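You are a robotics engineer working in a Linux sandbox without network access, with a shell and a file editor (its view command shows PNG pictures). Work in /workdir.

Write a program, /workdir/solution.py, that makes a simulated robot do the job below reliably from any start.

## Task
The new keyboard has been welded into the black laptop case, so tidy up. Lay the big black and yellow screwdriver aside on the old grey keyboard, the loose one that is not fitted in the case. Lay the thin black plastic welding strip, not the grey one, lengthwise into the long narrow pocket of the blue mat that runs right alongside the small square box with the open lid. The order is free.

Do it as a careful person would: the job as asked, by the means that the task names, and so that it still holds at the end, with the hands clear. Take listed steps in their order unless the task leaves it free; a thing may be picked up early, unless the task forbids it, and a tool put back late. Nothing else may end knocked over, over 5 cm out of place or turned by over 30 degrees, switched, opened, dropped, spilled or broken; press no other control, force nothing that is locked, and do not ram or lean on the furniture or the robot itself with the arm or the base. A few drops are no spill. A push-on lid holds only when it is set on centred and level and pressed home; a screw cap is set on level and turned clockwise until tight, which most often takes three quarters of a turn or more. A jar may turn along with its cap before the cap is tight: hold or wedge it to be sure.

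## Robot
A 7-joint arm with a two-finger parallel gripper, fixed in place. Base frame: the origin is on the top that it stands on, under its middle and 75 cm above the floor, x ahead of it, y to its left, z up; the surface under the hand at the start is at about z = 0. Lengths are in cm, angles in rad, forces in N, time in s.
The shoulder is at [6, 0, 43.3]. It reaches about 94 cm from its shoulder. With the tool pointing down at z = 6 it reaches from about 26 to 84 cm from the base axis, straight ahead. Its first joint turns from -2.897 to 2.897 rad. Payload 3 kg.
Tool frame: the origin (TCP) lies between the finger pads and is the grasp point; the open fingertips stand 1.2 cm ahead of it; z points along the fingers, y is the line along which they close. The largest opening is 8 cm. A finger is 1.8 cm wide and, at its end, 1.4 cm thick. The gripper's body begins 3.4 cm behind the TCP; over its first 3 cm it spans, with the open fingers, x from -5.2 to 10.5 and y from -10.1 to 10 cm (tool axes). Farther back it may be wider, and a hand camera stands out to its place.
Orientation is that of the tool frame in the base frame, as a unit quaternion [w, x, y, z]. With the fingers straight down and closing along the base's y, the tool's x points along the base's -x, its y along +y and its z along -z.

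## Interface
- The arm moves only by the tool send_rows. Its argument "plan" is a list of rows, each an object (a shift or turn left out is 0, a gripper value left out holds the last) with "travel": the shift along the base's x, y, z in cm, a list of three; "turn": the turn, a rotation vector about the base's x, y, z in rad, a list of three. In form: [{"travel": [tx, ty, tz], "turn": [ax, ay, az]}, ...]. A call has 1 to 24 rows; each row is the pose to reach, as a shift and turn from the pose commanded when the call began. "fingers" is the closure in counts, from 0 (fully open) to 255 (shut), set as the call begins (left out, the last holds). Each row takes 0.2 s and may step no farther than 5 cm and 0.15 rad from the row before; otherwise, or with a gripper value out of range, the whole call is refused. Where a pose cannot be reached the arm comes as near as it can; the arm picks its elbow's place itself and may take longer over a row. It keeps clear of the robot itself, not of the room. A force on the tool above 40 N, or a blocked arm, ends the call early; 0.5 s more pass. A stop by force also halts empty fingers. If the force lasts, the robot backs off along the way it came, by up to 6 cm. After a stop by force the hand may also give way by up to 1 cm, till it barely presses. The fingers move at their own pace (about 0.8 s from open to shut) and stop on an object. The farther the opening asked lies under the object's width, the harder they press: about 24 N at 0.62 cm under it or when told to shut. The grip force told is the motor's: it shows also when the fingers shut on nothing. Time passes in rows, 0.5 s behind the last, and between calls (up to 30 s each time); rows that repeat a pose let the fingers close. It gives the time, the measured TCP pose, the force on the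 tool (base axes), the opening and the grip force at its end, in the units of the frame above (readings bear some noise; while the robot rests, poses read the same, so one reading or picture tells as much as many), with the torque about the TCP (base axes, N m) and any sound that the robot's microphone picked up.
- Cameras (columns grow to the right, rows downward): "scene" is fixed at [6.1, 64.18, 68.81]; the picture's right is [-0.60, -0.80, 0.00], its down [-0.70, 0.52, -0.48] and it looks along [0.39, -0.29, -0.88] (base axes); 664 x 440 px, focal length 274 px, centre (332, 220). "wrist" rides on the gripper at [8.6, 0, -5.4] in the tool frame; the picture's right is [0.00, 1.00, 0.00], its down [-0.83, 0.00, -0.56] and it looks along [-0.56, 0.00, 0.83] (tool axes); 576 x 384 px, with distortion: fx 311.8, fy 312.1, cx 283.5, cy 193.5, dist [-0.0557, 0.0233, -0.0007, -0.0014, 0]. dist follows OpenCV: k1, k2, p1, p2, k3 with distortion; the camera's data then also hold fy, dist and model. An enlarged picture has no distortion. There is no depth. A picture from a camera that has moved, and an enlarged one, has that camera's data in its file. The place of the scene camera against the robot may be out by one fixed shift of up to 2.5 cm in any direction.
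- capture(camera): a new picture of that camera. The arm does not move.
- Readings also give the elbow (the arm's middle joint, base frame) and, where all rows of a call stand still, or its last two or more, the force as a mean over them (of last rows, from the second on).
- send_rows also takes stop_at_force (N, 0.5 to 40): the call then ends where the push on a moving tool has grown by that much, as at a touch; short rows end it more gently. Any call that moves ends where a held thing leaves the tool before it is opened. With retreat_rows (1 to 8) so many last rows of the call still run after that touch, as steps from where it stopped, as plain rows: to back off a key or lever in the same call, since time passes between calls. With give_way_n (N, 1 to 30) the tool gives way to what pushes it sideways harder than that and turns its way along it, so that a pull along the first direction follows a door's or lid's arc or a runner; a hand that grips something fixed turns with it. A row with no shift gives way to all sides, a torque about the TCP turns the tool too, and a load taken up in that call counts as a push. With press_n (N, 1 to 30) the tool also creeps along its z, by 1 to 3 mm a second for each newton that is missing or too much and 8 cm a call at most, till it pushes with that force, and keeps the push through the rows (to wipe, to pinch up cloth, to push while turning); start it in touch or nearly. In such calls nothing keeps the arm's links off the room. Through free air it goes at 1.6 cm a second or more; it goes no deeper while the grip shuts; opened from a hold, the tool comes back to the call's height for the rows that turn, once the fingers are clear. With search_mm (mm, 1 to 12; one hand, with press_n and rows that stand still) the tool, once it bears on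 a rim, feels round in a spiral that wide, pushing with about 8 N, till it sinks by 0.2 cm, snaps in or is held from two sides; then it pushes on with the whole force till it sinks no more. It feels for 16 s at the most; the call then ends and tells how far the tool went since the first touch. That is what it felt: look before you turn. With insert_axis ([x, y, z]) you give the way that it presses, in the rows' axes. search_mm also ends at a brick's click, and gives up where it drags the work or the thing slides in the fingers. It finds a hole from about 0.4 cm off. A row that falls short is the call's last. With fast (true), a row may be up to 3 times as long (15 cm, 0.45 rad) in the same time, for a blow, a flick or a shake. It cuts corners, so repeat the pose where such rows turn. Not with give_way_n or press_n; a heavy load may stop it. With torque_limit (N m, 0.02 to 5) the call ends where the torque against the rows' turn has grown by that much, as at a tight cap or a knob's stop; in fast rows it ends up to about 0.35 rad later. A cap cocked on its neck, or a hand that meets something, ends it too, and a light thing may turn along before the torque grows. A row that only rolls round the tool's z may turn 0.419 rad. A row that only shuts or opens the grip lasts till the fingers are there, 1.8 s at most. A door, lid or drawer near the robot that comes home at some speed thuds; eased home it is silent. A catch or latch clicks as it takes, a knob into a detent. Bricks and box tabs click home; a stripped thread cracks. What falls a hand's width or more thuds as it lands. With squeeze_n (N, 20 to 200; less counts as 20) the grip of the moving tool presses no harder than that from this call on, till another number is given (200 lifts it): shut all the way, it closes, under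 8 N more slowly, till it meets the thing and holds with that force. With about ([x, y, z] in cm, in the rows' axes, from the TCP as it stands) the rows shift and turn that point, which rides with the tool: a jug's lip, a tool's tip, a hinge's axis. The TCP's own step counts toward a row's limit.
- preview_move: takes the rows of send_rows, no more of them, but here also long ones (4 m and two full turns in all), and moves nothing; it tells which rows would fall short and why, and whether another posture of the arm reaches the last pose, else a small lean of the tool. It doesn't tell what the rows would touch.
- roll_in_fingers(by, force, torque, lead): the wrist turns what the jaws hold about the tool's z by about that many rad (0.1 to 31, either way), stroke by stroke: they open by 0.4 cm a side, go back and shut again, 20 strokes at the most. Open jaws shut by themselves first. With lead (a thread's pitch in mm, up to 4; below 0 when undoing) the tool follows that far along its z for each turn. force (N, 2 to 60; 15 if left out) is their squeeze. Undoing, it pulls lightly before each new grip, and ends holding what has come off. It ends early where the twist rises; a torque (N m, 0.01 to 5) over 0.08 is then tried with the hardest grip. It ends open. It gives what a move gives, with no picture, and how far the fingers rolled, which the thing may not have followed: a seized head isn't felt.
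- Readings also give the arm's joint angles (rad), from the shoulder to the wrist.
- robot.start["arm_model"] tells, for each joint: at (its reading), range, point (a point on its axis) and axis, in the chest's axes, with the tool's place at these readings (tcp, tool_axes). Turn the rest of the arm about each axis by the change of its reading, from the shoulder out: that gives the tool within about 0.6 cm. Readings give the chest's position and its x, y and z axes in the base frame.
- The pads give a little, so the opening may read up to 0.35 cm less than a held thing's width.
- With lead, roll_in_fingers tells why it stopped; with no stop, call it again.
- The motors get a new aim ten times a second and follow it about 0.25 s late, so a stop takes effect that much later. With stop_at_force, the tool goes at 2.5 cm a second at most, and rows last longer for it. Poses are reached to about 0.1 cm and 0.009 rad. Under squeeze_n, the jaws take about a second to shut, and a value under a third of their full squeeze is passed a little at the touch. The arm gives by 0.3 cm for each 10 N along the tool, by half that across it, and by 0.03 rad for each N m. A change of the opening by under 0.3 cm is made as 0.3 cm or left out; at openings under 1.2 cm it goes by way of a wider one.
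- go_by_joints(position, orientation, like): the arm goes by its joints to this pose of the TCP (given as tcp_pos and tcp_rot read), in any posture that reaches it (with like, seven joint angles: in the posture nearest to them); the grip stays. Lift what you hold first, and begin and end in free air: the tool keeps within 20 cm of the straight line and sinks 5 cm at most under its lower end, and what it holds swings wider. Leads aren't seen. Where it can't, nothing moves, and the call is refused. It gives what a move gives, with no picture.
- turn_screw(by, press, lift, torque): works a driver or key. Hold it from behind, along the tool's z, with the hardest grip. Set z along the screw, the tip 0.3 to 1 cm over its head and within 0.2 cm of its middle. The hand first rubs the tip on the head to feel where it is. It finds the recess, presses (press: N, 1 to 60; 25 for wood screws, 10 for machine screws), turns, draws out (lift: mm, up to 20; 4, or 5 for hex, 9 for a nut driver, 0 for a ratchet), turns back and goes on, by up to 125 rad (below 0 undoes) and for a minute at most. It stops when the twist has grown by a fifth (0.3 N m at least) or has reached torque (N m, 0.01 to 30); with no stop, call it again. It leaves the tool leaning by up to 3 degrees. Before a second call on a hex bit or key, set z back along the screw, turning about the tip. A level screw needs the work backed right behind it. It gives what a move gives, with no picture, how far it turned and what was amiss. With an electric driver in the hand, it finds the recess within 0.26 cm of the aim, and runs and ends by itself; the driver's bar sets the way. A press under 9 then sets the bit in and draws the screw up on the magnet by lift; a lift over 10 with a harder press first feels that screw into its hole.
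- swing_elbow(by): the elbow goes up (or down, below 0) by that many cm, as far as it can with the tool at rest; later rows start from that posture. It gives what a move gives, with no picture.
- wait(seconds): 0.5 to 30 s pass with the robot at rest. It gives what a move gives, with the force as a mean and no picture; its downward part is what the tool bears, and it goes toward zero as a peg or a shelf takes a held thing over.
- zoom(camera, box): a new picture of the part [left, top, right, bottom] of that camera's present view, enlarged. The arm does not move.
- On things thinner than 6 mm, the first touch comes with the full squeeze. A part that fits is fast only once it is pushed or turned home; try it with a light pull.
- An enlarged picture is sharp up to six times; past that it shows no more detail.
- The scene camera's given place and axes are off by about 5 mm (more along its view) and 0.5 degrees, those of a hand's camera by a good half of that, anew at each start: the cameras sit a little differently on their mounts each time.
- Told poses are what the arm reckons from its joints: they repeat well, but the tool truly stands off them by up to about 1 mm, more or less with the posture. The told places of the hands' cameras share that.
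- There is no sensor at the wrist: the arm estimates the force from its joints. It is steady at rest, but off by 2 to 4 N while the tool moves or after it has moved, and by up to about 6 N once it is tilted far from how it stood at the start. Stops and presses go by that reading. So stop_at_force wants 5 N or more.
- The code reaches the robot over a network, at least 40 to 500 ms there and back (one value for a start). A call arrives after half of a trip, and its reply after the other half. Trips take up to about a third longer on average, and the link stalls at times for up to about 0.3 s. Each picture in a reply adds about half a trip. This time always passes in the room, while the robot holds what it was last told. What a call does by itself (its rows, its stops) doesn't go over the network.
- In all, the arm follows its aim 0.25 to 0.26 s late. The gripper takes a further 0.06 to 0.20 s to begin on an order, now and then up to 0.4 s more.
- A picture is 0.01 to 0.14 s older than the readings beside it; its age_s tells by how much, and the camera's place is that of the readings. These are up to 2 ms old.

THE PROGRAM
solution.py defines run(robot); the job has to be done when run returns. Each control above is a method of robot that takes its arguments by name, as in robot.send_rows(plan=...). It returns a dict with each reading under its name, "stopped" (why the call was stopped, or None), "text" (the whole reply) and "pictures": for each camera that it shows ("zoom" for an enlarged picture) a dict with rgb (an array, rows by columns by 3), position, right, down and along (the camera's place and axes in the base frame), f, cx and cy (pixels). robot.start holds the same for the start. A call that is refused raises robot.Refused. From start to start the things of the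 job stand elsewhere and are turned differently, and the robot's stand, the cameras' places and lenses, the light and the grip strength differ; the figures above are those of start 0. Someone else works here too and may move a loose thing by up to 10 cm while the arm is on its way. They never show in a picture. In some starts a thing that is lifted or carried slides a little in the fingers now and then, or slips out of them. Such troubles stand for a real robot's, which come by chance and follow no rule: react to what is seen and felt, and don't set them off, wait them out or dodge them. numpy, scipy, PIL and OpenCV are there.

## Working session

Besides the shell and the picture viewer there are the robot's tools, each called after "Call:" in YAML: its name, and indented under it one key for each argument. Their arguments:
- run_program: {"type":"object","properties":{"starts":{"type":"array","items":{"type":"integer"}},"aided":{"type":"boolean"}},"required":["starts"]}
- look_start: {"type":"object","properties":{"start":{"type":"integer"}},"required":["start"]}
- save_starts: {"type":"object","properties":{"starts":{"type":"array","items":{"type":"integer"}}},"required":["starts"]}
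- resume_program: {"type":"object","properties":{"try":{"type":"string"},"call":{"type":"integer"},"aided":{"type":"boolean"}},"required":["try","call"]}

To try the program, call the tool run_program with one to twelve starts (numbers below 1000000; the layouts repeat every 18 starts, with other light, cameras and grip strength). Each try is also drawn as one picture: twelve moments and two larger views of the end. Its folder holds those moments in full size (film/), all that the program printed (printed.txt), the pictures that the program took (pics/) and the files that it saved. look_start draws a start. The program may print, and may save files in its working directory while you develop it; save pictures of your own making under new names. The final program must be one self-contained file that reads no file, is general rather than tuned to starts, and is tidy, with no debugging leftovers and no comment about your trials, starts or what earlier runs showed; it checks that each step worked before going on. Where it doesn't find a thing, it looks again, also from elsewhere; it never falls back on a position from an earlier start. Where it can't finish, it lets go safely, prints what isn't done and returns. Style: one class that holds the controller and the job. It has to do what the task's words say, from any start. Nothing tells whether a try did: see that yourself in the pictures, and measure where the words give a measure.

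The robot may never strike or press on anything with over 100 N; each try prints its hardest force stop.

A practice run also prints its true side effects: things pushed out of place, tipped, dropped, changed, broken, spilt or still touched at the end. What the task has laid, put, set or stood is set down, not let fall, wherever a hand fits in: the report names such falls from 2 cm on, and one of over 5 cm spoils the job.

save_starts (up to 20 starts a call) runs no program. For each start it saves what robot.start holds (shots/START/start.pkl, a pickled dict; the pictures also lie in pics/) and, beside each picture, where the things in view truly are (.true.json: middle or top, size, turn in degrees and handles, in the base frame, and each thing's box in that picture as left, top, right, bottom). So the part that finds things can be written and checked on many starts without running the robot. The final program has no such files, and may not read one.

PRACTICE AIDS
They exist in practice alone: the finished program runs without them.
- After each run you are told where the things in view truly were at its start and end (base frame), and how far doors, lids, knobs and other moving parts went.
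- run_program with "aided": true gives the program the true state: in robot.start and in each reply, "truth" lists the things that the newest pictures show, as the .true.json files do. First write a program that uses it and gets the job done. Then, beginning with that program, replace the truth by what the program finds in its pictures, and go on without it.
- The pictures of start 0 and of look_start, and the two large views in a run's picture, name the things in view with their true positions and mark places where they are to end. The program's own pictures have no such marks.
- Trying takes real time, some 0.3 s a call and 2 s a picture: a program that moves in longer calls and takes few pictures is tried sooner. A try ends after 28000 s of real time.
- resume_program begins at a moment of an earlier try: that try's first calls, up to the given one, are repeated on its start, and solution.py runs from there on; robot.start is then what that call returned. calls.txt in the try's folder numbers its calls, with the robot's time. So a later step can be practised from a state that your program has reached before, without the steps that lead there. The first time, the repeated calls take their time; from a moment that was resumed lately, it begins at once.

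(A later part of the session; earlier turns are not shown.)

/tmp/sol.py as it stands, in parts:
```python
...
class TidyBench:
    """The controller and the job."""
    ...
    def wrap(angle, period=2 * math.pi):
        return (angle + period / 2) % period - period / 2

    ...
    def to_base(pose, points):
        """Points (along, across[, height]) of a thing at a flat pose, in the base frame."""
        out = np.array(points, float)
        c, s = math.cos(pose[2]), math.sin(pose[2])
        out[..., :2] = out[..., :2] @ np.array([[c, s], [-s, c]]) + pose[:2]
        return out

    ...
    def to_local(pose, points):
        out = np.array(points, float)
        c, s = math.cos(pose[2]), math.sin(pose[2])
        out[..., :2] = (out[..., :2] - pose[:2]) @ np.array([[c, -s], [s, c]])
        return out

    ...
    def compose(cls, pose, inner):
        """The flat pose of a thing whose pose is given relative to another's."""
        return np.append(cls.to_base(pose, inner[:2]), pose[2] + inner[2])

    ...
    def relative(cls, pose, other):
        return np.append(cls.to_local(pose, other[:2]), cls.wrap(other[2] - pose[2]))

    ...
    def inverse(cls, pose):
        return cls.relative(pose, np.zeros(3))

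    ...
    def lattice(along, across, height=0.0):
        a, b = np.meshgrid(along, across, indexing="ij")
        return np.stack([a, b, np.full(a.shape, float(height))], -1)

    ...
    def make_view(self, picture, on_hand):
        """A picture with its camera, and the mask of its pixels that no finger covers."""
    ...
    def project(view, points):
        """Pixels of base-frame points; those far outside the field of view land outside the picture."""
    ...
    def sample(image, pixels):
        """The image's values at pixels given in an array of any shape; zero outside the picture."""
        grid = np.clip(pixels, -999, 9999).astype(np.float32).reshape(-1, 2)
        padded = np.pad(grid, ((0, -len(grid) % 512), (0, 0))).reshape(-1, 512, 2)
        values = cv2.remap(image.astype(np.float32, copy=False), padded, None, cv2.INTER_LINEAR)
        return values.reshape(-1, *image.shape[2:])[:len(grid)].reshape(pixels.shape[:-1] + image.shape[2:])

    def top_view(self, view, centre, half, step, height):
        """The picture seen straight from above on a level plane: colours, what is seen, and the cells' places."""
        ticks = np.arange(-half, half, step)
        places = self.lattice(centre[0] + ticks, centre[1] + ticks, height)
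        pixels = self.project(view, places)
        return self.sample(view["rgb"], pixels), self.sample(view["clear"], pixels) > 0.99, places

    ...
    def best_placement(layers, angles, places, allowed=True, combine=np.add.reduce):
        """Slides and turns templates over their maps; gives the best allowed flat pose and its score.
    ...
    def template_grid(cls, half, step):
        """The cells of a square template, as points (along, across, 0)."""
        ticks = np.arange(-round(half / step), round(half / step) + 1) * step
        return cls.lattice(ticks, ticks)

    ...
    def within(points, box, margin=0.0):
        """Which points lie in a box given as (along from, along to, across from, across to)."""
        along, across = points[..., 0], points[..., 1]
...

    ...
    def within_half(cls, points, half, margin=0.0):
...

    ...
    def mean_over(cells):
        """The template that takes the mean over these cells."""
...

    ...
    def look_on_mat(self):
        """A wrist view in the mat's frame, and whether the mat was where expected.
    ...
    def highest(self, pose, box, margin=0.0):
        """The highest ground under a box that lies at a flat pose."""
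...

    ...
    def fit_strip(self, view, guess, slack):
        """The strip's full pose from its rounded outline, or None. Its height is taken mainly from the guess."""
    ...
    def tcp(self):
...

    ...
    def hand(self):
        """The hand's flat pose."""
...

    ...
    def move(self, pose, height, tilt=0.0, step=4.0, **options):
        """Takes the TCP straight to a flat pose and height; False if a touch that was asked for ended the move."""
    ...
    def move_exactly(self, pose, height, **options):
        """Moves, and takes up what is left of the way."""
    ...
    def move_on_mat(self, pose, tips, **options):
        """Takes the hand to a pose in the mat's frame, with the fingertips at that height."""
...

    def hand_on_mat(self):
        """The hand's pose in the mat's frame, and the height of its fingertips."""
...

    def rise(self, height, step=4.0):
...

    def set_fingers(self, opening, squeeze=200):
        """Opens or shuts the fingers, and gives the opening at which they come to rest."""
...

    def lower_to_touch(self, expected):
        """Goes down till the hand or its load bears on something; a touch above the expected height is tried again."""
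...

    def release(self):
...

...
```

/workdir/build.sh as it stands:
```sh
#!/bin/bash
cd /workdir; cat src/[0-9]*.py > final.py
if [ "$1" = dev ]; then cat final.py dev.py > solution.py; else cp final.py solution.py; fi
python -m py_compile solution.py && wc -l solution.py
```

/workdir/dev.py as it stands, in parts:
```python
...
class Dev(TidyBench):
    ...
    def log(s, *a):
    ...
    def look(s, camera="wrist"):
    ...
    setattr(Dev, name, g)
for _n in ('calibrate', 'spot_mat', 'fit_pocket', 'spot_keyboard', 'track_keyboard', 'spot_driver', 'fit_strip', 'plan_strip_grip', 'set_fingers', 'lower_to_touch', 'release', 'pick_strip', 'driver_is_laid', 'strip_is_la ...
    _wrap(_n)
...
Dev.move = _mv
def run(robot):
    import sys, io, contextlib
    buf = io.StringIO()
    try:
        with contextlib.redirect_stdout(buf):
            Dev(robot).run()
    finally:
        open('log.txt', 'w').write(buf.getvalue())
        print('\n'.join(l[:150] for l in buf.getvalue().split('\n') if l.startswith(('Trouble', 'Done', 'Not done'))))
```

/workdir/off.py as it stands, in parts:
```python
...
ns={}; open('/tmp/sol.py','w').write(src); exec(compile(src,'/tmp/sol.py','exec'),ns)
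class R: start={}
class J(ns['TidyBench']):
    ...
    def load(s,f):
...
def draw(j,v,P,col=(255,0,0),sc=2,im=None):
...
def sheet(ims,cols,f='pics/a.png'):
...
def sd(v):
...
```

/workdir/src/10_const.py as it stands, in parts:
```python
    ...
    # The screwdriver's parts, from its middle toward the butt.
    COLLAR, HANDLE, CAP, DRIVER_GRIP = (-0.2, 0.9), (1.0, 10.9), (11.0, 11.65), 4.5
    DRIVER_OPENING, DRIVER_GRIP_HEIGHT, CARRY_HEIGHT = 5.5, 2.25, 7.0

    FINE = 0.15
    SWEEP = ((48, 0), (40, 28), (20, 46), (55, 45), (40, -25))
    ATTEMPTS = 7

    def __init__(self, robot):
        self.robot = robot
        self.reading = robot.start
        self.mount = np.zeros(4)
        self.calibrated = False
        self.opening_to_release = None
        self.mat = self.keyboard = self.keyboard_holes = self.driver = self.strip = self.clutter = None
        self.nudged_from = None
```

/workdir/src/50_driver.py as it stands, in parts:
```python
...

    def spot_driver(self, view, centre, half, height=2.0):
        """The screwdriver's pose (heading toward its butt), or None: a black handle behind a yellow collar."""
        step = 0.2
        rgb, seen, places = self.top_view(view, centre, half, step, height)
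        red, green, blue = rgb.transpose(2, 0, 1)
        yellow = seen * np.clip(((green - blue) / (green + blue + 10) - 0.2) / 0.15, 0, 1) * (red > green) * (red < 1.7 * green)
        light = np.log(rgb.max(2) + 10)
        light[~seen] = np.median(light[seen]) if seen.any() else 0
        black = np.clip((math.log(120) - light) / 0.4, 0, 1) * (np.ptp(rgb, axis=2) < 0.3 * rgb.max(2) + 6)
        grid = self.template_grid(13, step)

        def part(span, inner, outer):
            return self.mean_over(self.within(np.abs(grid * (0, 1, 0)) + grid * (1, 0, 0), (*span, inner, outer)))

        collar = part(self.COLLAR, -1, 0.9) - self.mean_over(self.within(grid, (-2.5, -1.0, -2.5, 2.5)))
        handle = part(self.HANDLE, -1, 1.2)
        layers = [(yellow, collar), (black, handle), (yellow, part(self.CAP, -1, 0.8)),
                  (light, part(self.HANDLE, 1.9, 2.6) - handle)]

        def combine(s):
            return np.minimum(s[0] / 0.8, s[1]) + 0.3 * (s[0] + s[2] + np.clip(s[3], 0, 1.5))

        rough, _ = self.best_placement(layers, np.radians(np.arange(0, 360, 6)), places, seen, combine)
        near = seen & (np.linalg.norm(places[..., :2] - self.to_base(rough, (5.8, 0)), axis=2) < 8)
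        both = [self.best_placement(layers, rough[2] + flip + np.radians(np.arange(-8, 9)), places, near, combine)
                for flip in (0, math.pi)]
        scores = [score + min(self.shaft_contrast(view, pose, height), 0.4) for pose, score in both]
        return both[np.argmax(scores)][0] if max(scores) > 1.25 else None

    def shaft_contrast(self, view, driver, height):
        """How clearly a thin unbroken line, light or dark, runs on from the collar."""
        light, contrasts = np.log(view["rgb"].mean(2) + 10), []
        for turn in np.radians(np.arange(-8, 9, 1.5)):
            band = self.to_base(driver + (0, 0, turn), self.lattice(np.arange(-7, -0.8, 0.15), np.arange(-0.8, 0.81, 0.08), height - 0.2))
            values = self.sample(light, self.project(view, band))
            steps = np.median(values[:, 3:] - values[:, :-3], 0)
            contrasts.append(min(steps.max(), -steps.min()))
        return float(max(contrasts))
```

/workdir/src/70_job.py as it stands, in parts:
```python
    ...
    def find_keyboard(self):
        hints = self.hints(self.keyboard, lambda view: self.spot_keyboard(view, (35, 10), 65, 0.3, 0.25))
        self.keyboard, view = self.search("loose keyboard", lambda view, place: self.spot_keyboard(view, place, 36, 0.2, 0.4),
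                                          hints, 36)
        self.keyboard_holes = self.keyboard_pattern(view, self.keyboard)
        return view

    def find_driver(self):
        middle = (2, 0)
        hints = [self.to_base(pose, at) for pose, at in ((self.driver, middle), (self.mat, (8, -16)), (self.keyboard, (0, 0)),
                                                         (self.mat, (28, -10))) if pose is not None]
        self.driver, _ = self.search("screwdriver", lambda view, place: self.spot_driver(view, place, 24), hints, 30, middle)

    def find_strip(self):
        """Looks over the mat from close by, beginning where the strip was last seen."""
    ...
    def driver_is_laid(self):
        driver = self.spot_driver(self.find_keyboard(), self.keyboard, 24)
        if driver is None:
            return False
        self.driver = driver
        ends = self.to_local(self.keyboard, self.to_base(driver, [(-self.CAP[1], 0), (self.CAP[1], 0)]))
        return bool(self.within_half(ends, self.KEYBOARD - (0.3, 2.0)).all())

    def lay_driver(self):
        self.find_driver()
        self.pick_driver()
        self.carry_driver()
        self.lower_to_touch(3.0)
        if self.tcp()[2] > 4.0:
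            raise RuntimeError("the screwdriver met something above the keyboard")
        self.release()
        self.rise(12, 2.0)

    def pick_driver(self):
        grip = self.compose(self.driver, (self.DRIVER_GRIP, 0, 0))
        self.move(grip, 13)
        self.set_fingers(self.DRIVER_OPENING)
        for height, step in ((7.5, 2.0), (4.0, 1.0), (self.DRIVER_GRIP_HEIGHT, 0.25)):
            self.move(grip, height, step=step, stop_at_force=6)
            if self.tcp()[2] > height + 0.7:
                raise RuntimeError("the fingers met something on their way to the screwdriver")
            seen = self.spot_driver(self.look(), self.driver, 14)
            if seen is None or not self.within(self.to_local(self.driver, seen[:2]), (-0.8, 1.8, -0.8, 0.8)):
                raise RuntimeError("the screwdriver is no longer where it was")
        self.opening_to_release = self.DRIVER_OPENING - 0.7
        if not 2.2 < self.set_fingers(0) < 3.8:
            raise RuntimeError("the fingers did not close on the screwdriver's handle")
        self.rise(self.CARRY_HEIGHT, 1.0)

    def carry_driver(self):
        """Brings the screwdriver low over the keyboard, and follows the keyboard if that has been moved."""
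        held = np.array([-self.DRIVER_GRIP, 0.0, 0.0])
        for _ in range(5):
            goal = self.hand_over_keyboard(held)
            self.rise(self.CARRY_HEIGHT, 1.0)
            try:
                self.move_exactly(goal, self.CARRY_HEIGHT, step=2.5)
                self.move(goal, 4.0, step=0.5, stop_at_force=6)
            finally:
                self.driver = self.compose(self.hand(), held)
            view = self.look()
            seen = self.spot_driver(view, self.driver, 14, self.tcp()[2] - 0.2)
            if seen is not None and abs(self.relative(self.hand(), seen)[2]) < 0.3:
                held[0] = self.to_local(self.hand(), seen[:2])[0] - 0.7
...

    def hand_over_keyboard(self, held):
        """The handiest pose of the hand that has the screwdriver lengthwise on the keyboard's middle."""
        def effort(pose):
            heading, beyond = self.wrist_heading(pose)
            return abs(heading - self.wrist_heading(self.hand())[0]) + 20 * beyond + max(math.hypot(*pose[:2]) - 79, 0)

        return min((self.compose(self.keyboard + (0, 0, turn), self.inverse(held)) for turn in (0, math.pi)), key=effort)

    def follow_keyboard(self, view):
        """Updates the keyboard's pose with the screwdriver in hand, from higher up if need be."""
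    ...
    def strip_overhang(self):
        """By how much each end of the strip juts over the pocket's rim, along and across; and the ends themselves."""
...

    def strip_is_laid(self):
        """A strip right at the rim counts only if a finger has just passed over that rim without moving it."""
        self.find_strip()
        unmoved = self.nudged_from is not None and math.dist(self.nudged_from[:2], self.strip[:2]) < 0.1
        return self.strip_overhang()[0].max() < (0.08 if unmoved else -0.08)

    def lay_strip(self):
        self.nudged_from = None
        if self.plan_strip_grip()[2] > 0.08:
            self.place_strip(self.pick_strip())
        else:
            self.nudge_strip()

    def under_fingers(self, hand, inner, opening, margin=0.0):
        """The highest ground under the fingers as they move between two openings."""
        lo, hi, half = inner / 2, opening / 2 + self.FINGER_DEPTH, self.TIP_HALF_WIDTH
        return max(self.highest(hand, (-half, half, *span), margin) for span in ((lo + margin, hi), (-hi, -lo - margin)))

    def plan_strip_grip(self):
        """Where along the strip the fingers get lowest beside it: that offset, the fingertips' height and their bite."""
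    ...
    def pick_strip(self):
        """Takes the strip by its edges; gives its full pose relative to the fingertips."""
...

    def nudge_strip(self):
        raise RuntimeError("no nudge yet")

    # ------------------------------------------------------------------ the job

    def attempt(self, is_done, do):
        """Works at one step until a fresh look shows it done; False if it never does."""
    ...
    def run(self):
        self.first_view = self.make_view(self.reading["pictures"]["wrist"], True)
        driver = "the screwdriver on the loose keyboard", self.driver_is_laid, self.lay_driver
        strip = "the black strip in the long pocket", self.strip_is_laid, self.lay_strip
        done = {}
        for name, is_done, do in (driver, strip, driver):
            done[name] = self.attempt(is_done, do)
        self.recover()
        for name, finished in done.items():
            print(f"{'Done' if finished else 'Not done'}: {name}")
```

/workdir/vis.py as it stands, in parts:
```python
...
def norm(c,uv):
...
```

View /workdir/pics/a.png

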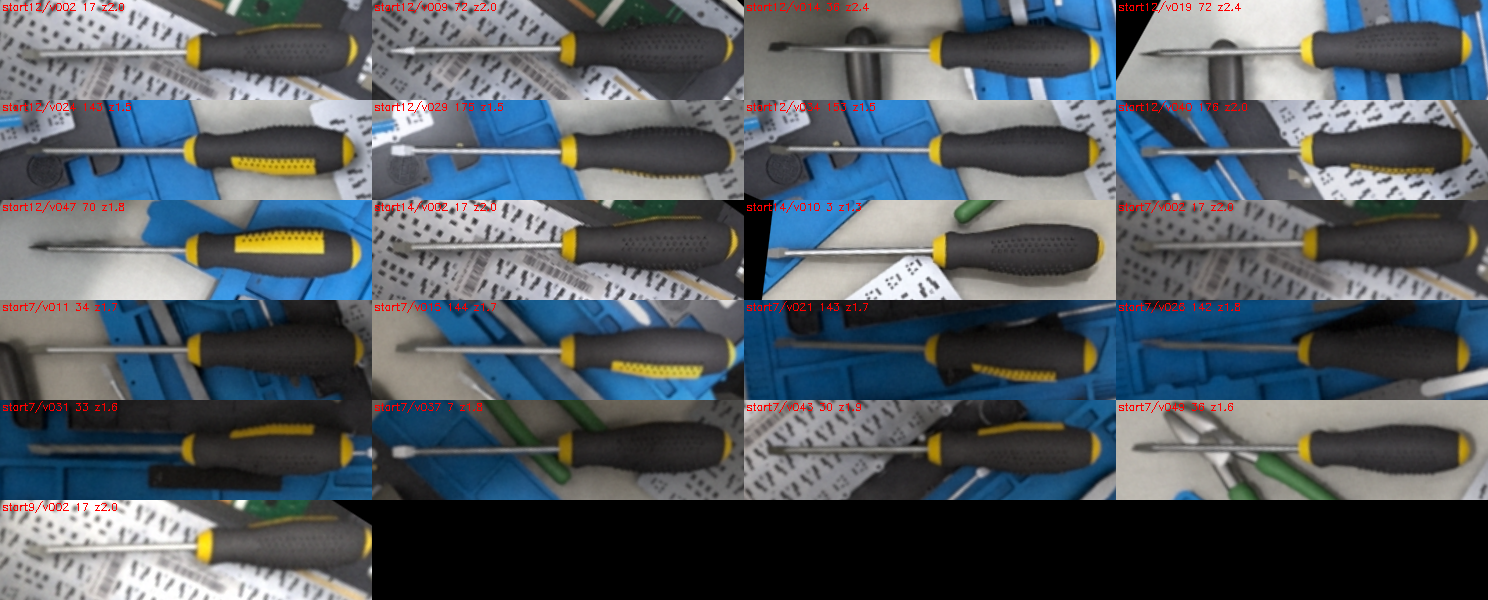

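```bash
cd /workdir; python - <<'E'
import re
s=open('src/50_driver.py').read()
a=s.index('    def spot_driver(');b=s.index('    def shaft_contrast(')
new='''    def match_driver(self, view, centre, half, height):
        """A function that gives the screwdriver's best pose and its score among given headings, near a given place.

        It goes by what shows however the handle has rolled: a yellow collar, a black neck and a yellow cap."""
        step = 0.2
        rgb, seen, places = self.top_view(view, centre, half, step, height)
        red, green, blue = rgb.transpose(2, 0, 1)
        yellow = np.clip(((green - blue) / (green + blue + 10) - 0.2) / 0.15, 0, 1)
        yellow *= seen & (red > green) & (red < 1.7 * green)
        black = np.clip(np.log(120 / (rgb.max(2) + 10)) / 0.4, 0, 1) * (np.ptp(rgb, axis=2) < 0.3 * rgb.max(2) + 6)
        grid = self.template_grid(14, step)

        def part(span, width):
            return self.within(grid, (*span, -width, width))

        def spot(span, width):
            around = self.within(grid, (*span, -width, width), 2.0) & ~self.within(grid, (*span, -width, width), 0.9)
            return self.mean_over(part(span, width)) - 4 * self.mean_over(around)

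        layers = [(yellow, spot(self.COLLAR, 0.9)), (black, self.mean_over(part(self.NECK, 1.0))),
                  (np.minimum(black + 2 * yellow, 1), self.mean_over(part(self.HANDLE, 1.3))),
                  (yellow, spot(self.CAP, 0.7))]

        def combine(s):
            return np.minimum(s[0] / 0.8, np.minimum(s[1], s[2])) + 0.3 * (s[0] + s[2] + np.maximum(s[3], 0))

        def match(headings, place, radius):
            near = seen & (np.linalg.norm(places[..., :2] - place[:2], axis=2) < radius)
            return self.best_placement(layers, headings, places, near, combine)

        return match

    def spot_driver(self, view, centre):
        """The screwdriver's pose, with the heading toward its butt, or None. The shaft tells collar from cap."""
        match = self.match_driver(view, centre, 26, self.DRIVER_AXIS)
        rough, _ = match(np.radians(np.arange(0, 360, 6)), centre, 30)
        turns = np.radians(np.arange(-8, 9))
        both = [match(rough[2] + turns, rough, 2), match(rough[2] + math.pi + turns, self.to_base(rough, (self.CAP[1], 0)), 2)]
        scores = [score + min(self.shaft_contrast(view, pose, self.DRIVER_AXIS), 0.4) for pose, score in both]
        self.dbg = both, scores
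        return both[np.argmax(scores)][0] if max(scores) > 1.25 else None

    def track_driver(self, view, guess, height):
        """The screwdriver's pose as seen from close above its handle, if it is near the guess, or None."""
        pose, score = self.match_driver(view, guess, 15, height)(guess[2] + np.radians(np.arange(-24, 25, 2)), guess, 4)
        self.dbg = pose, score
        return pose if score > 0.9 else None

'''
open('src/50_driver.py','w').write(s[:a]+new+s[b:])
s=open('src/10_const.py').read()
s=s.replace('''    COLLAR, HANDLE, CAP, DRIVER_GRIP = (-0.2, 0.9), (1.0, 10.9), (11.0, 11.65), 4.5
    DRIVER_OPENING, DRIVER_GRIP_HEIGHT, CARRY_HEIGHT = 5.5, 2.25, 7.0''','''    COLLAR, NECK, HANDLE, CAP = (-0.1, 0.9), (1.3, 2.9), (1.1, 10.7), (10.9, 11.65)
    DRIVER_GRIP, DRIVER_OPENING = 4.5, 5.5
    DRIVER_AXIS, DRIVER_GRIP_HEIGHT, CARRY_HEIGHT = 1.9, 2.25, 6.1''')
open('src/10_const.py','w').write(s)
E
cat > u2.py <<'E'
from off import *
j=J(); seenp=set()
fs=sorted(glob.glob('runs/01[012]*/v*.pkl'))
for f in fs:
    v=j.load(f); d=sd(v)
    if v['cam']!='wrist' or d is None or j.tcp()[2]<15: continue
    key=(f.split('/')[1],tuple(np.round(j.tcp()/2)),tuple(np.round(d,1)))
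    if key in seenp: continue
    seenp.add(key)
    c=v['at']+v['axes'][2]*(-v['at'][2]/v['axes'][2][2])
    vis=j.sample(v['clear'],j.project(v,j.to_base(d,[(a,0,2) for a in (-8,0.4,2,6,11.3)])))>.5
    p=j.spot_driver(v,c[:2])
    e=None if p is None else j.relative(d,p)
    ok=e is not None and abs(e[0])<1 and abs(e[1])<.6 and abs(e[2])<.07
    print(f[5:-4],'ok ' if ok else ('-- ' if p is None else 'BAD'),vis.astype(int),None if e is None else e.round(2),np.round([b[1] for b in j.dbg[0]],2),np.round(j.dbg[1],2))
E
time python u2.py > u2.txt; grep -c "ok " u2.txt; grep BAD u2.txt; echo; grep -e "-- " u2.txt | grep -v "0 0 0 0 0" | head -30; echo; grep "ok " u2.txt | awk -F'[][]' '{split($8,a," "); m=a[1]>a[2]?a[1]:a[2]; n=a[1]>a[2]?a[2]:a[1]; print m, m-n, $0}' | sort -n | head -8;  grep "ok " u2.txt | awk -F'[][]' '{split($8,a," "); m=a[1]>a[2]?a[1]:a[2]; n=a[1]>a[2]?a[2]:a[1]; print m-n, $0}' | sort -n | head -8
```

```text
64
011_start10/v002 BAD [1 1 1 1 1] [ 0.92 -0.08  0.09] [1.34 0.55] [1.74 0.55]
011_start5/v005 BAD [0 0 0 0 0] [40.33 34.22  0.35] [1.37 -inf] [1.37 -inf]
011_start7/v002 BAD [1 1 1 1 1] [ 0.41 -0.71  0.  ] [1.68 1.26] [2.08 1.3 ]
011_start7/v010 BAD [1 1 1 1 1] [11.45 -0.2   3.12] [1.73 1.4 ] [1.75 1.65]
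012_start12/v035 BAD [1 1 1 1 1] [ 23.12 -10.79  -1.71] [1.44 -inf] [1.43 -inf]
012_start12/v046 BAD [0 1 1 1 1] [11.4  -0.03 -3.14] [1.45 1.2 ] [1.46 1.36]
012_start9/v002 BAD [1 1 1 1 1] [ 1.24 -0.07 -0.03] [1.03 1.  ] [1.29 1.  ]

011_start6/v005 --  [0 0 0 0 1] None [ 0.7 -inf] [0.74 -inf]

1.53 0.99 012_start12/v004 ok  [1 1 1 1 1] [ 0.15 -0.16 -0.07] [1.14 0.51] [1.53 0.54]
1.6 0.31 012_start12/v019 ok  [1 1 1 1 1] [ 0.06 -0.09 -0.02] [1.28 1.27] [1.29 1.6 ]
1.61 0.52 012_start12/v030 ok  [1 1 1 1 1] [ 0.32 -0.04  0.  ] [1.21 1.01] [1.61 1.09]
1.67 1.13 012_start7/v015 ok  [1 1 1 1 1] [0.29 0.07 0.  ] [1.27 0.53] [1.67 0.54]
1.7 0.83 012_start12/v047 ok  [1 1 1 1 1] [0.26 0.01 0.  ] [1.37 0.85] [1.7  0.87]
1.8 0.63 011_start1/v002 ok  [1 1 1 1 1] [ 0.32 -0.11 -0.03] [1.4  1.13] [1.8  1.17]
1.8 0.67 012_start9/v005 ok  [1 1 1 1 1] [ 0.3  -0.11  0.  ] [1.48 1.1 ] [1.8  1.13]
1.81 0.73 012_start7/v005 ok  [1 1 1 1 1] [ 0.34 -0.37  0.03] [1.41 1.05] [1.81 1.08]
0.09 012_start9/v004 ok  [1 1 1 1 1] [-0.16 -0.16 -0.03] [1.75 1.65] [1.77 1.86]
0.25 012_start12/v024 ok  [1 1 1 1 1] [ 0.02 -0.01  0.02] [1.51 1.45] [1.6  1.85]
0.31 012_start12/v019 ok  [1 1 1 1 1] [ 0.06 -0.09 -0.02] [1.28 1.27] [1.29 1.6 ]
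0.31 012_start7/v026 ok  [1 1 1 1 1] [-0.16 -0.21  0.05] [1.77 1.61] [2.01 1.7 ]
0.34 012_start7/v031 ok  [1 1 1 1 1] [-0.22 -0.13  0.02] [1.79 1.77] [2.19 1.85]
0.35 012_start7/v021 ok  [1 1 1 1 1] [-0.2  -0.08  0.03] [1.61 1.61] [1.62 1.97]
0.37 012_start7/v049 ok  [1 1 1 1 1] [-0.1   0.06  0.  ] [1.62 1.6 ] [1.98 1.61]
0.38 012_start12/v034 ok  [1 1 1 1 1] [ 0.1  -0.08  0.02] [1.49 1.45] [1.89 1.51]
real	1m38.531s
user	1m38.303s
sys	0m0.221s
```

```bash
cd /workdir; cat > u3.py <<'E'
from off import *
j=J(); ims=[]
for n in sys.argv[1:]:
    v=j.load('runs/'+n+'.pkl')
    c=v['at']+v['axes'][2]*(-v['at'][2]/v['axes'][2][2])
    p=j.spot_driver(v,c[:2]); im=None
    for (q,_),col in zip(j.dbg[0],((255,0,0),(0,255,0))):
        im=draw(j,v,j.to_base(q,[(a,0,1.9) for a in np.arange(-11,.6,.5)]),col,1,im)
    ims.append(im)
sheet(ims,3)
E
python u3.py 011_start5/v005 012_start12/v035 012_start12/v046 012_start9/v002 012_start12/v004 012_start9/v004
```

```text
(no output)
```

View /workdir/pics/a.png

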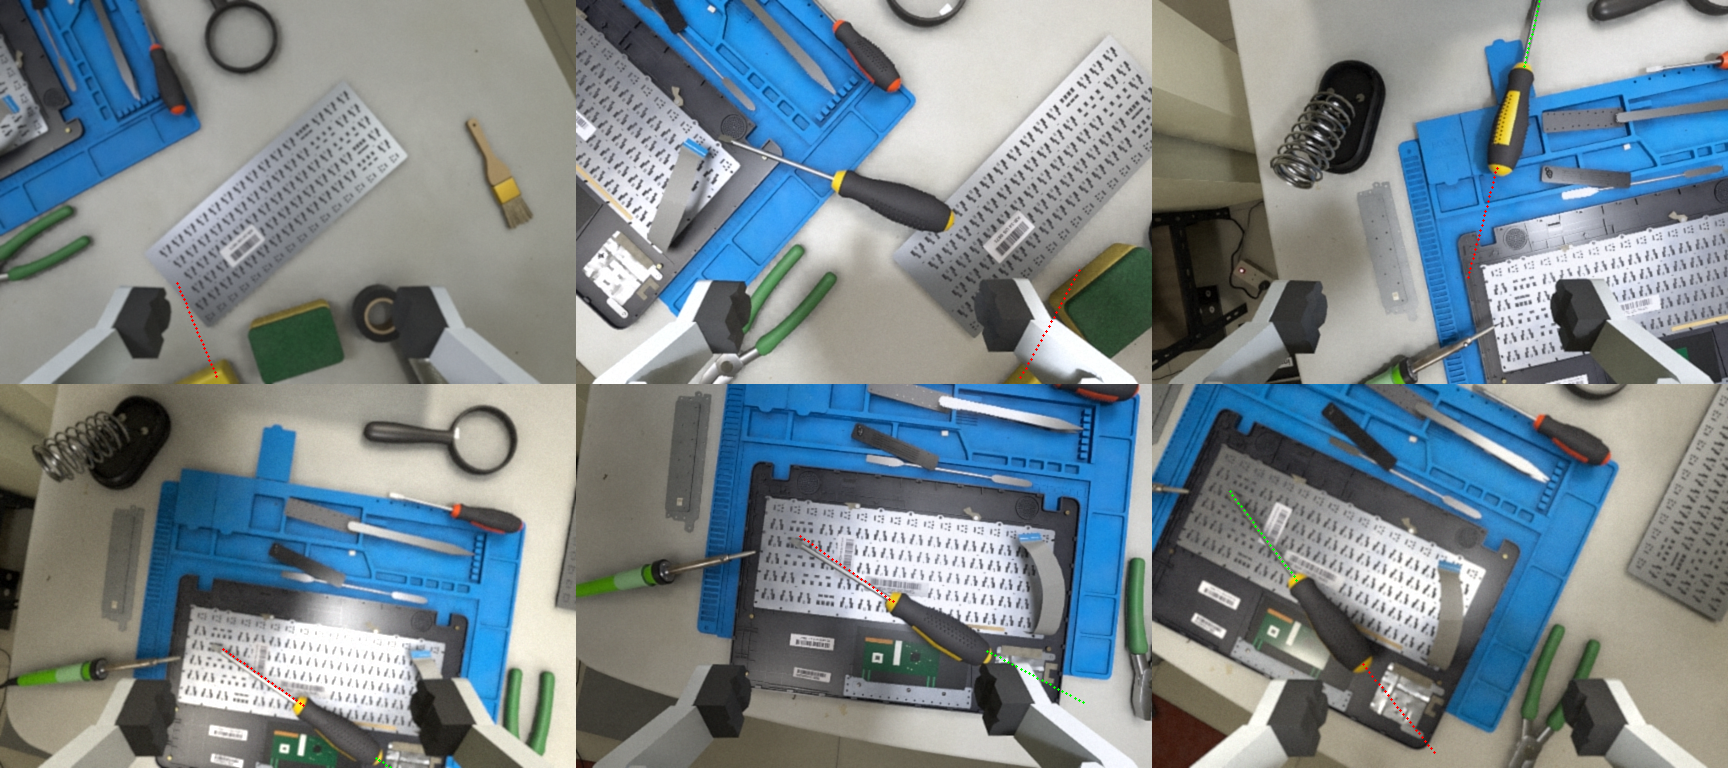

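```bash
cd /workdir; cat > u4.py <<'E'
from off import *
j=J(); rows=[]
for f in sorted(glob.glob('runs/01[012]*/v*.pkl')):
    v=j.load(f); d=sd(v)
    if v['cam']!='wrist' or d is None: continue
    z=v['truth']['big flat screwdriver']['centre'][2]
    px=j.project(v,j.to_base(d,j.lattice(np.arange(1.6,2.8,.2),np.arange(-.7,.71,.2),z+.8)))
    if j.sample(v['clear'],px).min()<.99: continue
    h=np.median(j.sample(v['rgb'],px).max(2)); m=v['rgb'].max(2)
    rows.append((f.split('/')[1],j.tcp()[2]<15,h,h/np.percentile(m,75),h/np.percentile(m,90),h/m.mean()))
import itertools
for k,g in itertools.groupby(sorted(rows),lambda r:r[:2]):
    a=np.array([r[2:] for r in g]); print(k,len(a),a.min(0).round(2),a.max(0).round(2))
E
python u4.py
```

```text
('010_start2', np.False_) 5 [47.33  0.31  0.25  0.41] [69.89  0.4   0.35  0.54]
('010_start2', np.True_) 4 [15.3   0.1   0.07  0.14] [44.48  0.37  0.26  0.49]
('011_start1', np.False_) 5 [61.85  0.33  0.31  0.4 ] [81.06  0.42  0.38  0.6 ]
('011_start1', np.True_) 4 [11.99  0.09  0.07  0.12] [42.52  0.32  0.22  0.44]
('011_start10', np.False_) 5 [51.13  0.26  0.23  0.35] [85.42  0.44  0.38  0.59]
('011_start10', np.True_) 4 [13.69  0.08  0.06  0.12] [49.86  0.35  0.25  0.49]
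('011_start4', np.False_) 5 [48.78  0.3   0.25  0.43] [67.07  0.4   0.33  0.55]
('011_start4', np.True_) 4 [10.34  0.08  0.06  0.12] [40.62  0.34  0.25  0.48]
('011_start5', np.False_) 5 [45.41  0.33  0.28  0.39] [58.38  0.37  0.33  0.5 ]
('011_start5', np.True_) 4 [8.59 0.07 0.06 0.1 ] [43.09  0.37  0.26  0.48]
('011_start6', np.False_) 5 [53.41  0.34  0.29  0.44] [65.02  0.35  0.32  0.48]
('011_start6', np.True_) 4 [16.86  0.12  0.09  0.16] [49.01  0.36  0.26  0.5 ]
('011_start7', np.False_) 36 [43.42  0.28  0.25  0.39] [69.7   0.37  0.34  0.53]
('011_start7', np.True_) 42 [33.09  0.26  0.19  0.38] [62.2   0.43  0.37  0.61]
('012_start12', np.False_) 20 [49.5   0.26  0.23  0.35] [88.17  0.45  0.4   0.62]
('012_start12', np.True_) 30 [22.17  0.15  0.13  0.19] [77.7   0.34  0.32  0.45]
('012_start14', np.False_) 6 [57.58  0.33  0.29  0.45] [73.85  0.4   0.36  0.55]
('012_start14', np.True_) 8 [22.55  0.15  0.11  0.19] [52.07  0.35  0.26  0.48]
('012_start7', np.False_) 20 [32.16  0.19  0.16  0.29] [76.87  0.43  0.37  0.63]
('012_start7', np.True_) 32 [13.98  0.09  0.07  0.12] [48.77  0.32  0.28  0.44]
('012_start9', np.False_) 4 [74.02  0.41  0.35  0.53] [94.94  0.46  0.41  0.63]
('012_start9', np.True_) 4 [26.44  0.19  0.16  0.28] [51.31  0.35  0.25  0.47]
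```

```bash
cd /workdir; python - <<'E'
s=open('src/50_driver.py').read()
s=s.replace('''        black = np.clip(np.log(120 / (rgb.max(2) + 10)) / 0.4, 0, 1) * (np.ptp(rgb, axis=2) < 0.3 * rgb.max(2) + 6)
''','''        black = np.clip(3 - 4 * rgb.max(2) / np.percentile(view["rgb"].max(2), 75), 0, 1)
        black = np.where(seen, black * (np.ptp(rgb, axis=2) < 0.3 * rgb.max(2) + 6), 0.5)
''')
s=s.replace("scores = [score + min(self.shaft_contrast(view, pose, self.DRIVER_AXIS), 0.4) for pose, score in both]","scores = [score + 2.5 * min(self.shaft_contrast(view, pose, self.DRIVER_AXIS), 0.3) for pose, score in both]")
s=s.replace("if max(scores) > 1.25 else None","if max(scores) > 1.6 else None")
open('src/50_driver.py','w').write(s)
E
cat > u5.py <<'E'
from off import *
j=J(); seenp=set(); rng=np.random.default_rng(0)
for f in sorted(glob.glob('runs/01[012]*/v*.pkl')):
    v=j.load(f); d=sd(v)
    if v['cam']!='wrist' or d is None or j.tcp()[2]>10 : continue
    r=j.relative(j.hand(),d)
    if abs(r[0]+4.5)>2.5 or abs(r[1])>1.5 or abs(r[2])>.3: continue
    held=j.reading['width']<4
    p=j.track_driver(v,d+(.3,-.3,.03),j.tcp()[2]-.3 if held else 1.9); e=j.relative(d,j.dbg[0])
    print(f[5:-4],'held' if held else 'open',f'{j.tcp()[2]:.1f}',f'{j.dbg[1]:.2f}',*e.round(2))
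E
(python u2.py > u2.txt &  python u5.py > u5.txt; wait); grep -c "ok " u2.txt; grep BAD u2.txt; echo; grep -e "-- " u2.txt | awk -F'[][]' '{split($6,a," "); m=a[1]>a[2]?a[1]:a[2];  print m, $0}' | sort -rn | head -5 ; echo; grep "ok " u2.txt | awk -F'[][]' '{split($8,a," "); m=a[1]>a[2]?a[1]:a[2]; n=a[1]>a[2]?a[2]:a[1]; print m, m-n, $0}' | sort -n | head -4;  grep "ok " u2.txt | awk -F'[][]' '{split($8,a," "); m=a[1]>a[2]?a[1]:a[2]; n=a[1]>a[2]?a[2]:a[1]; print m-n, $0}' | sort -n | head -4; python - <<'E'
import numpy as np,itertools
L=[l.split() for l in open('/workdir/u5.txt')]
for k,g in itertools.groupby(sorted(L,key=lambda l:(l[1],round(float(l[2])/1.9))),lambda l:(l[1],round(float(l[2])/1.9))):
    a=np.array([l[2:] for l in g],float); print(k,len(a),a.min(0),np.median(a,0),a.max(0))
E
```

```text
66
011_start10/v002 BAD [1 1 1 1 1] [ 1.   -0.26  0.07] [1.57 0.6 ] [2.32 0.6 ]
011_start7/v002 BAD [1 1 1 1 1] [ 0.41 -0.71  0.  ] [1.68 1.26] [2.43 1.34]
012_start12/v046 BAD [0 1 1 1 1] [11.4   0.42 -3.11] [1.64 1.23] [1.68 1.63]
012_start9/v002 BAD [1 1 1 1 1] [ 1.14 -0.33 -0.02] [1.65 1.12] [2.29 1.12]

0.95 010_start2/v005 --  [0 0 0 0 0] None [0.93 0.23] [0.95 0.25]
0.89 011_start6/v005 --  [0 0 0 0 1] None [0.86 0.59] [0.89 0.62]
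0.88 011_start5/v005 --  [0 0 0 0 0] None [0.86 -inf] [0.88 -inf]
0.82 011_start1/v005 --  [0 0 0 0 0] None [0.82 0.17] [0.82 0.17]
0.79 011_start7/v005 --  [0 0 0 0 0] None [0.77 -inf] [0.79 -inf]

2.02 0.24 011_start7/v010 ok  [1 1 1 1 1] [-0.21 -0.01  0.  ] [1.74 1.4 ] [1.78 2.02]
2.15 1.57 012_start7/v015 ok  [1 1 1 1 1] [0.29 0.07 0.  ] [1.4  0.55] [2.15 0.58]
2.17 1.23 012_start12/v047 ok  [1 1 1 1 1] [ 0.08 -0.08  0.02] [1.46 0.89] [2.17 0.94]
2.21 0.45 012_start12/v024 ok  [1 1 1 1 1] [ 0.02 -0.01  0.02] [1.52 1.46] [1.76 2.21]
0.24 011_start7/v010 ok  [1 1 1 1 1] [-0.21 -0.01  0.  ] [1.74 1.4 ] [1.78 2.02]
0.42 012_start9/v004 ok  [1 1 1 1 1] [-0.16 -0.16 -0.03] [1.76 1.72] [1.82 2.24]
0.45 012_start12/v024 ok  [1 1 1 1 1] [ 0.02 -0.01  0.02] [1.52 1.46] [1.76 2.21]
0.52 012_start7/v032 ok  [1 1 1 1 1] [ 0.03 -0.24  0.02] [1.7  1.18] [2.45 1.93]
('held', 2) 6 [ 3.9   1.35  0.71 -0.31 -0.07] [ 4.     1.375  0.9    0.09  -0.04 ] [4.   1.46 1.1  0.3  0.1 ]
('held', 3) 11 [ 5.4   1.28  0.14 -0.27 -0.07] [5.5  1.36 0.5  0.05 0.  ] [5.6  1.45 1.26 0.33 0.06]
('open', 1) 28 [ 2.2   1.3   0.28 -0.5  -0.32] [ 2.3    1.38   0.925  0.035 -0.04 ] [2.6  1.46 1.66 0.55 0.13]
('open', 2) 28 [ 3.9   1.54  0.3  -0.37 -0.07] [4.    1.59  0.855 0.06  0.   ] [4.   1.7  1.33 0.32 0.13]
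('open', 4) 28 [ 7.4   1.55  0.28 -0.33 -0.07] [7.5   1.59  0.505 0.015 0.   ] [7.5  1.64 0.94 0.2  0.1 ]
```

```bash
cd /workdir; python - <<'E'
s=open('src/50_driver.py').read()
s=s.replace("        self.dbg = both, scores\n","").replace("        self.dbg = pose, score\n","").replace("return pose if score > 0.9 else None","return pose if score > 1.0 else None")
open('src/50_driver.py','w').write(s)

s=open('src/10_const.py').read()
s=s.replace("    DRIVER_GRIP, DRIVER_OPENING = 4.5, 5.5\n","    # Where along the handle and how wide open the fingers come down; the next way is tried when one is blocked.\n    DRIVER_GRIPS = ((4.5, 5.5), (7.0, 4.7), (2.5, 4.5), (4.8, 4.5), (9.0, 4.5))\n")
s=s.replace("        self.nudged_from = None\n","        self.first_view = self.make_view(robot.start[\"pictures\"][\"wrist\"], True)\n        self.driver_grips = itertools.cycle(self.DRIVER_GRIPS)\n        self.driver_grip = next(self.driver_grips)\n        self.nudged = False\n")
s=s.replace("ATTEMPTS = 7","ATTEMPTS = 9")
open('src/10_const.py','w').write(s)

s=open('src/70_job.py').read()
s=s.replace("        self.first_view = self.make_view(self.reading[\"pictures\"][\"wrist\"], True)\n","")
s=s.replace("lambda view, place: self.spot_driver(view, place, 24)","self.spot_driver").replace("self.keyboard, 24)","self.keyboard)")
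a=s.index("    def lay_driver(");b=s.index("    def hand_over_keyboard(")
s=s[:a]+'''    def lay_driver(self):
        self.find_driver()
        self.carry_driver(self.pick_driver())
        self.lower_to_touch(3.0)
        if self.tcp()[2] > 4.0:
            raise RuntimeError("the screwdriver met something above the keyboard")
        self.release()
        self.rise(12, 2.0)

    def pick_driver(self):
        """Takes the screwdriver by its handle, with a look at each stage of the way down; gives its pose in the hand."""
        along, opening = self.driver_grip
        grip = self.compose(self.driver, (along, 0, 0))
        self.move(grip, 13)
        self.set_fingers(opening)
        for height, step in ((7.5, 2.0), (4.0, 1.0), (self.DRIVER_GRIP_HEIGHT, 0.25)):
            self.move(grip, height, step=step, stop_at_force=6)
            seen = self.track_driver(self.look(), self.driver, self.DRIVER_AXIS)
            if seen is None or not self.within(self.relative(self.driver, seen), (-0.8, 2.2, -0.8, 0.8)):
                raise RuntimeError("the screwdriver is no longer where it was")
            if self.tcp()[2] > height + 0.6:
                self.driver_grip = next(self.driver_grips)
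                raise RuntimeError("the fingers met something on their way to the screwdriver")
        self.opening_to_release = min(opening, 4.8)
        if not 2.0 < self.set_fingers(0) < 3.8:
            self.driver_grip = next(self.driver_grips)
            raise RuntimeError("the fingers did not close on the screwdriver's handle")
        return np.array([-along, 0.0, 0.0])

    def carry_driver(self, held):
        """Brings the screwdriver low over the keyboard, and follows the keyboard if that has been moved."""
        for _ in range(5):
            goal = self.hand_over_keyboard(held)
            try:
                self.rise(self.CARRY_HEIGHT, 1.0)
                self.move_exactly(goal, self.CARRY_HEIGHT, step=2.5)
                self.move(goal, 4.0, step=0.5, stop_at_force=6)
            finally:
                self.driver = self.compose(self.hand(), held)
            view = self.look()
            seen = self.track_driver(view, self.driver, self.tcp()[2] - 0.3)
            if seen is not None:
                held[0] = self.to_local(self.hand(), seen[:2])[0] - 0.7
            self.follow_keyboard(view)
            miss = self.relative(self.hand_over_keyboard(held), self.hand())
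            if self.within_half(miss, (2.2, 1.2)) and abs(miss[2]) < 0.1:
                return

'''+s[b:]
a=s.index("    def strip_is_laid(");b=s.index("    def under_fingers(")
s=s[:a]+'''    def strip_is_laid(self):
        """A strip that ends right at the rim counts only once a finger has swept that rim."""
        self.find_strip()
        return self.strip_overhang()[0].max() < (0.05 if self.nudged else -self.RIM_DOUBT)

    def lay_strip(self):
        mostly_in = self.within_half(self.strip, self.POCKET - (2.5, 0.3)) and abs(self.wrap(self.strip[2], math.pi)) < 0.25
        self.nudged = False
        if mostly_in or self.plan_strip_grip()[2] < 0.08:
            self.nudge_strip()
        else:
            self.place_strip(self.pick_strip())

'''+s[b:]
a=s.index("    def nudge_strip(");b=s.index("    # ------------------------------------------------------------------ the job")
s=s[:a]+'''    def plan_nudge(self):
        """A stroke of the shut fingertips that takes the strip off the rim: where it starts and ends, and its height.

        A side that juts out is pushed first, as near to the jutting end as there is room; then an end is."""
        overhang, ends = self.strip_overhang()
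        axis = int(overhang[:, 1].max() > -self.RIM_DOUBT)
        end = np.argmax(overhang[:, axis])
        outward = np.eye(2)[axis] * np.sign(ends[end, axis])
        tips_half = np.array([self.FINGER_DEPTH, self.TIP_HALF_WIDTH])
        if axis == 0:
            contacts = [ends[end] + 0.2 * outward]
        else:
            share = np.interp(overhang[1 - end, 1], (-0.3, 0.1), (0.75, 0.0))
            clearance = self.STRIP[1] + self.FINGER_DEPTH * abs(math.sin(self.strip[2]))
            contacts = [self.strip[:2] + part * (ends[end] - self.strip[:2]) + clearance * outward
                        for part in np.linspace(share, 0, 6)]
        strokes = []
        for contact in contacts:
            start, stop = contact + outward * (tips_half[axis] + 0.25), contact.copy()
            stop[axis] = outward[axis] * (self.POCKET[axis] + tips_half[axis] - 0.45)
            box = np.column_stack([np.minimum(start, stop) - tips_half, np.maximum(start, stop) + tips_half]).ravel()
            strokes.append((start, stop, max(self.highest(np.zeros(3), box, 0.1), self.RIB) + 0.04))
        return min(strokes, key=lambda stroke: stroke[2])

    def nudge_strip(self):
        start, stop, tips = self.plan_nudge()
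        heading = math.pi / 2
        self.move(self.compose(self.mat, (*start, heading)), 12)
        self.set_fingers(0, 20)
        self.move_on_mat((*start, heading), tips + 1.0, step=1.0, stop_at_force=6)
        strip = self.fit_strip(self.look_on_mat()[0], self.strip, 0.5)
        if strip is not None and math.dist(strip[:2], self.strip[:2]) > 0.6:
            raise RuntimeError("the strip is no longer where it was")
        self.move_on_mat((*start, heading), tips + 0.3, step=0.3, stop_at_force=6)
        self.move_on_mat((*start, heading), tips, step=0.1, stop_at_force=5)
        self.move_on_mat((*stop, heading), tips, step=0.15, stop_at_force=6)
        self.nudged = True
        self.rise(8, 1.0)

'''+s[b:]
open('src/70_job.py','w').write(s)
s=open('src/10_const.py').read()
s=s.replace("    FINE = 0.15\n","    FINE, RIM_DOUBT = 0.15, 0.08\n")
open('src/10_const.py','w').write(s)

s=open('dev.py').read()
s=s.replace("'spot_driver', ","'spot_driver', 'track_driver', 'plan_nudge', 'strip_overhang', ")
s=s.replace("def run(robot):","""def _mm(s, pose, tips, **k):
    r = TidyBench.move_on_mat(s, pose, tips, **k); h, t = s.hand_on_mat()
    s.log('     on_mat', np.array([*pose, tips]), 'miss', np.array([*(h - pose), t - tips]), s.reading['contact_force'])
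    return r
Dev.move_on_mat = _mm
def run(robot):""")
open('dev.py','w').write(s)
s=open('off.py').read()
s=s.replace("class R: start={}","class R: start=pickle.load(open('/workdir/shots/0/start.pkl','rb'))")
open('off.py','w').write(s)
E
cat > col2.py <<'E'

class Col(Dev):
    first = True
    def place_strip(s, held):
        if not s.first: return Dev.place_strip(s, held)
        s.first = False
        hand, tips = s.hand_on_mat()
        s.move(s.hand(), 1.5 + s.TIP + s.mat[3], step=0.3)
        s.move(s.compose(s.mat, s.compose(np.array(s.where), s.inverse(held))), s.tcp()[2], step=1.0)
        s.release(); raise RuntimeError('test drop')
    def run(s):
        import sys
        key = int(abs(s.robot.start['tcp_pos'][0]*1000))
        rng = np.random.default_rng(key + SEED)
        f = rng.uniform(0.05, 0.6)
        s.where = WHERE.get(round(s.robot.start['tcp_pos'][0], 1)) or (5.85 * f + rng.normal(0, .2), -0.25 - 0.85 * f + rng.normal(0, .2), -0.28 * f + rng.normal(0, .04))
        s.log('Done where', np.array(s.where))
        print('Done', s.attempt(s.strip_is_laid, s.lay_strip))
def run(robot):
    import io, contextlib
    buf = io.StringIO()
    try:
        with contextlib.redirect_stdout(buf): Col(robot).run()
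    finally:
        open('log.txt', 'w').write(buf.getvalue())
        print('\n'.join(l[:150] for l in buf.getvalue().split('\n') if l.startswith(('Trouble', 'Done', 'Not done'))))
E
python - <<'E'
import pickle
for s in range(18): print(s, pickle.load(open(f'/workdir/shots/{s}/start.pkl','rb'))['tcp_pos'],end='; ')
E
```

```text
0 [48.02, 28.89, 27.73]; 1 [47.83, 7.89, 28.14]; 2 [25.78, 34.37, 31.61]; 3 [55.67, 5.8, 22.92]; 4 [33.25, 44.01, 26.21]; 5 [48.45, -2.05, 26.1]; 6 [50.85, 22.42, 29.62]; 7 [50.44, 24.27, 23.6]; 8 [55.06, 10.11, 24.19]; 9 [45.2, 17.53, 33.31]; 10 [33.43, 43.75, 29.11]; 11 [16.97, 38.11, 27.42]; 12 [35.36, 40.24, 25.01]; 13 [37.66, 34.41, 29.36]; 14 [41.64, 26.2, 24.41]; 15 [52.41, 5.18, 23.77]; 16 [55.25, 9.03, 24.73]; 17 [54.69, 12.1, 25.26]; 
```

```bash
cd /workdir; ./build.sh dev; cat col2.py >> solution.py; cat >> solution.py <<'E'
SEED=0
WHERE={48.0:(1.3,-0.3,0),47.8:(0.2,-1.05,0.0),25.8:(0.3,-0.7,-0.12),55.7:(3.0,-0.7,-0.14)}
E
```

```text
1008 solution.py
```

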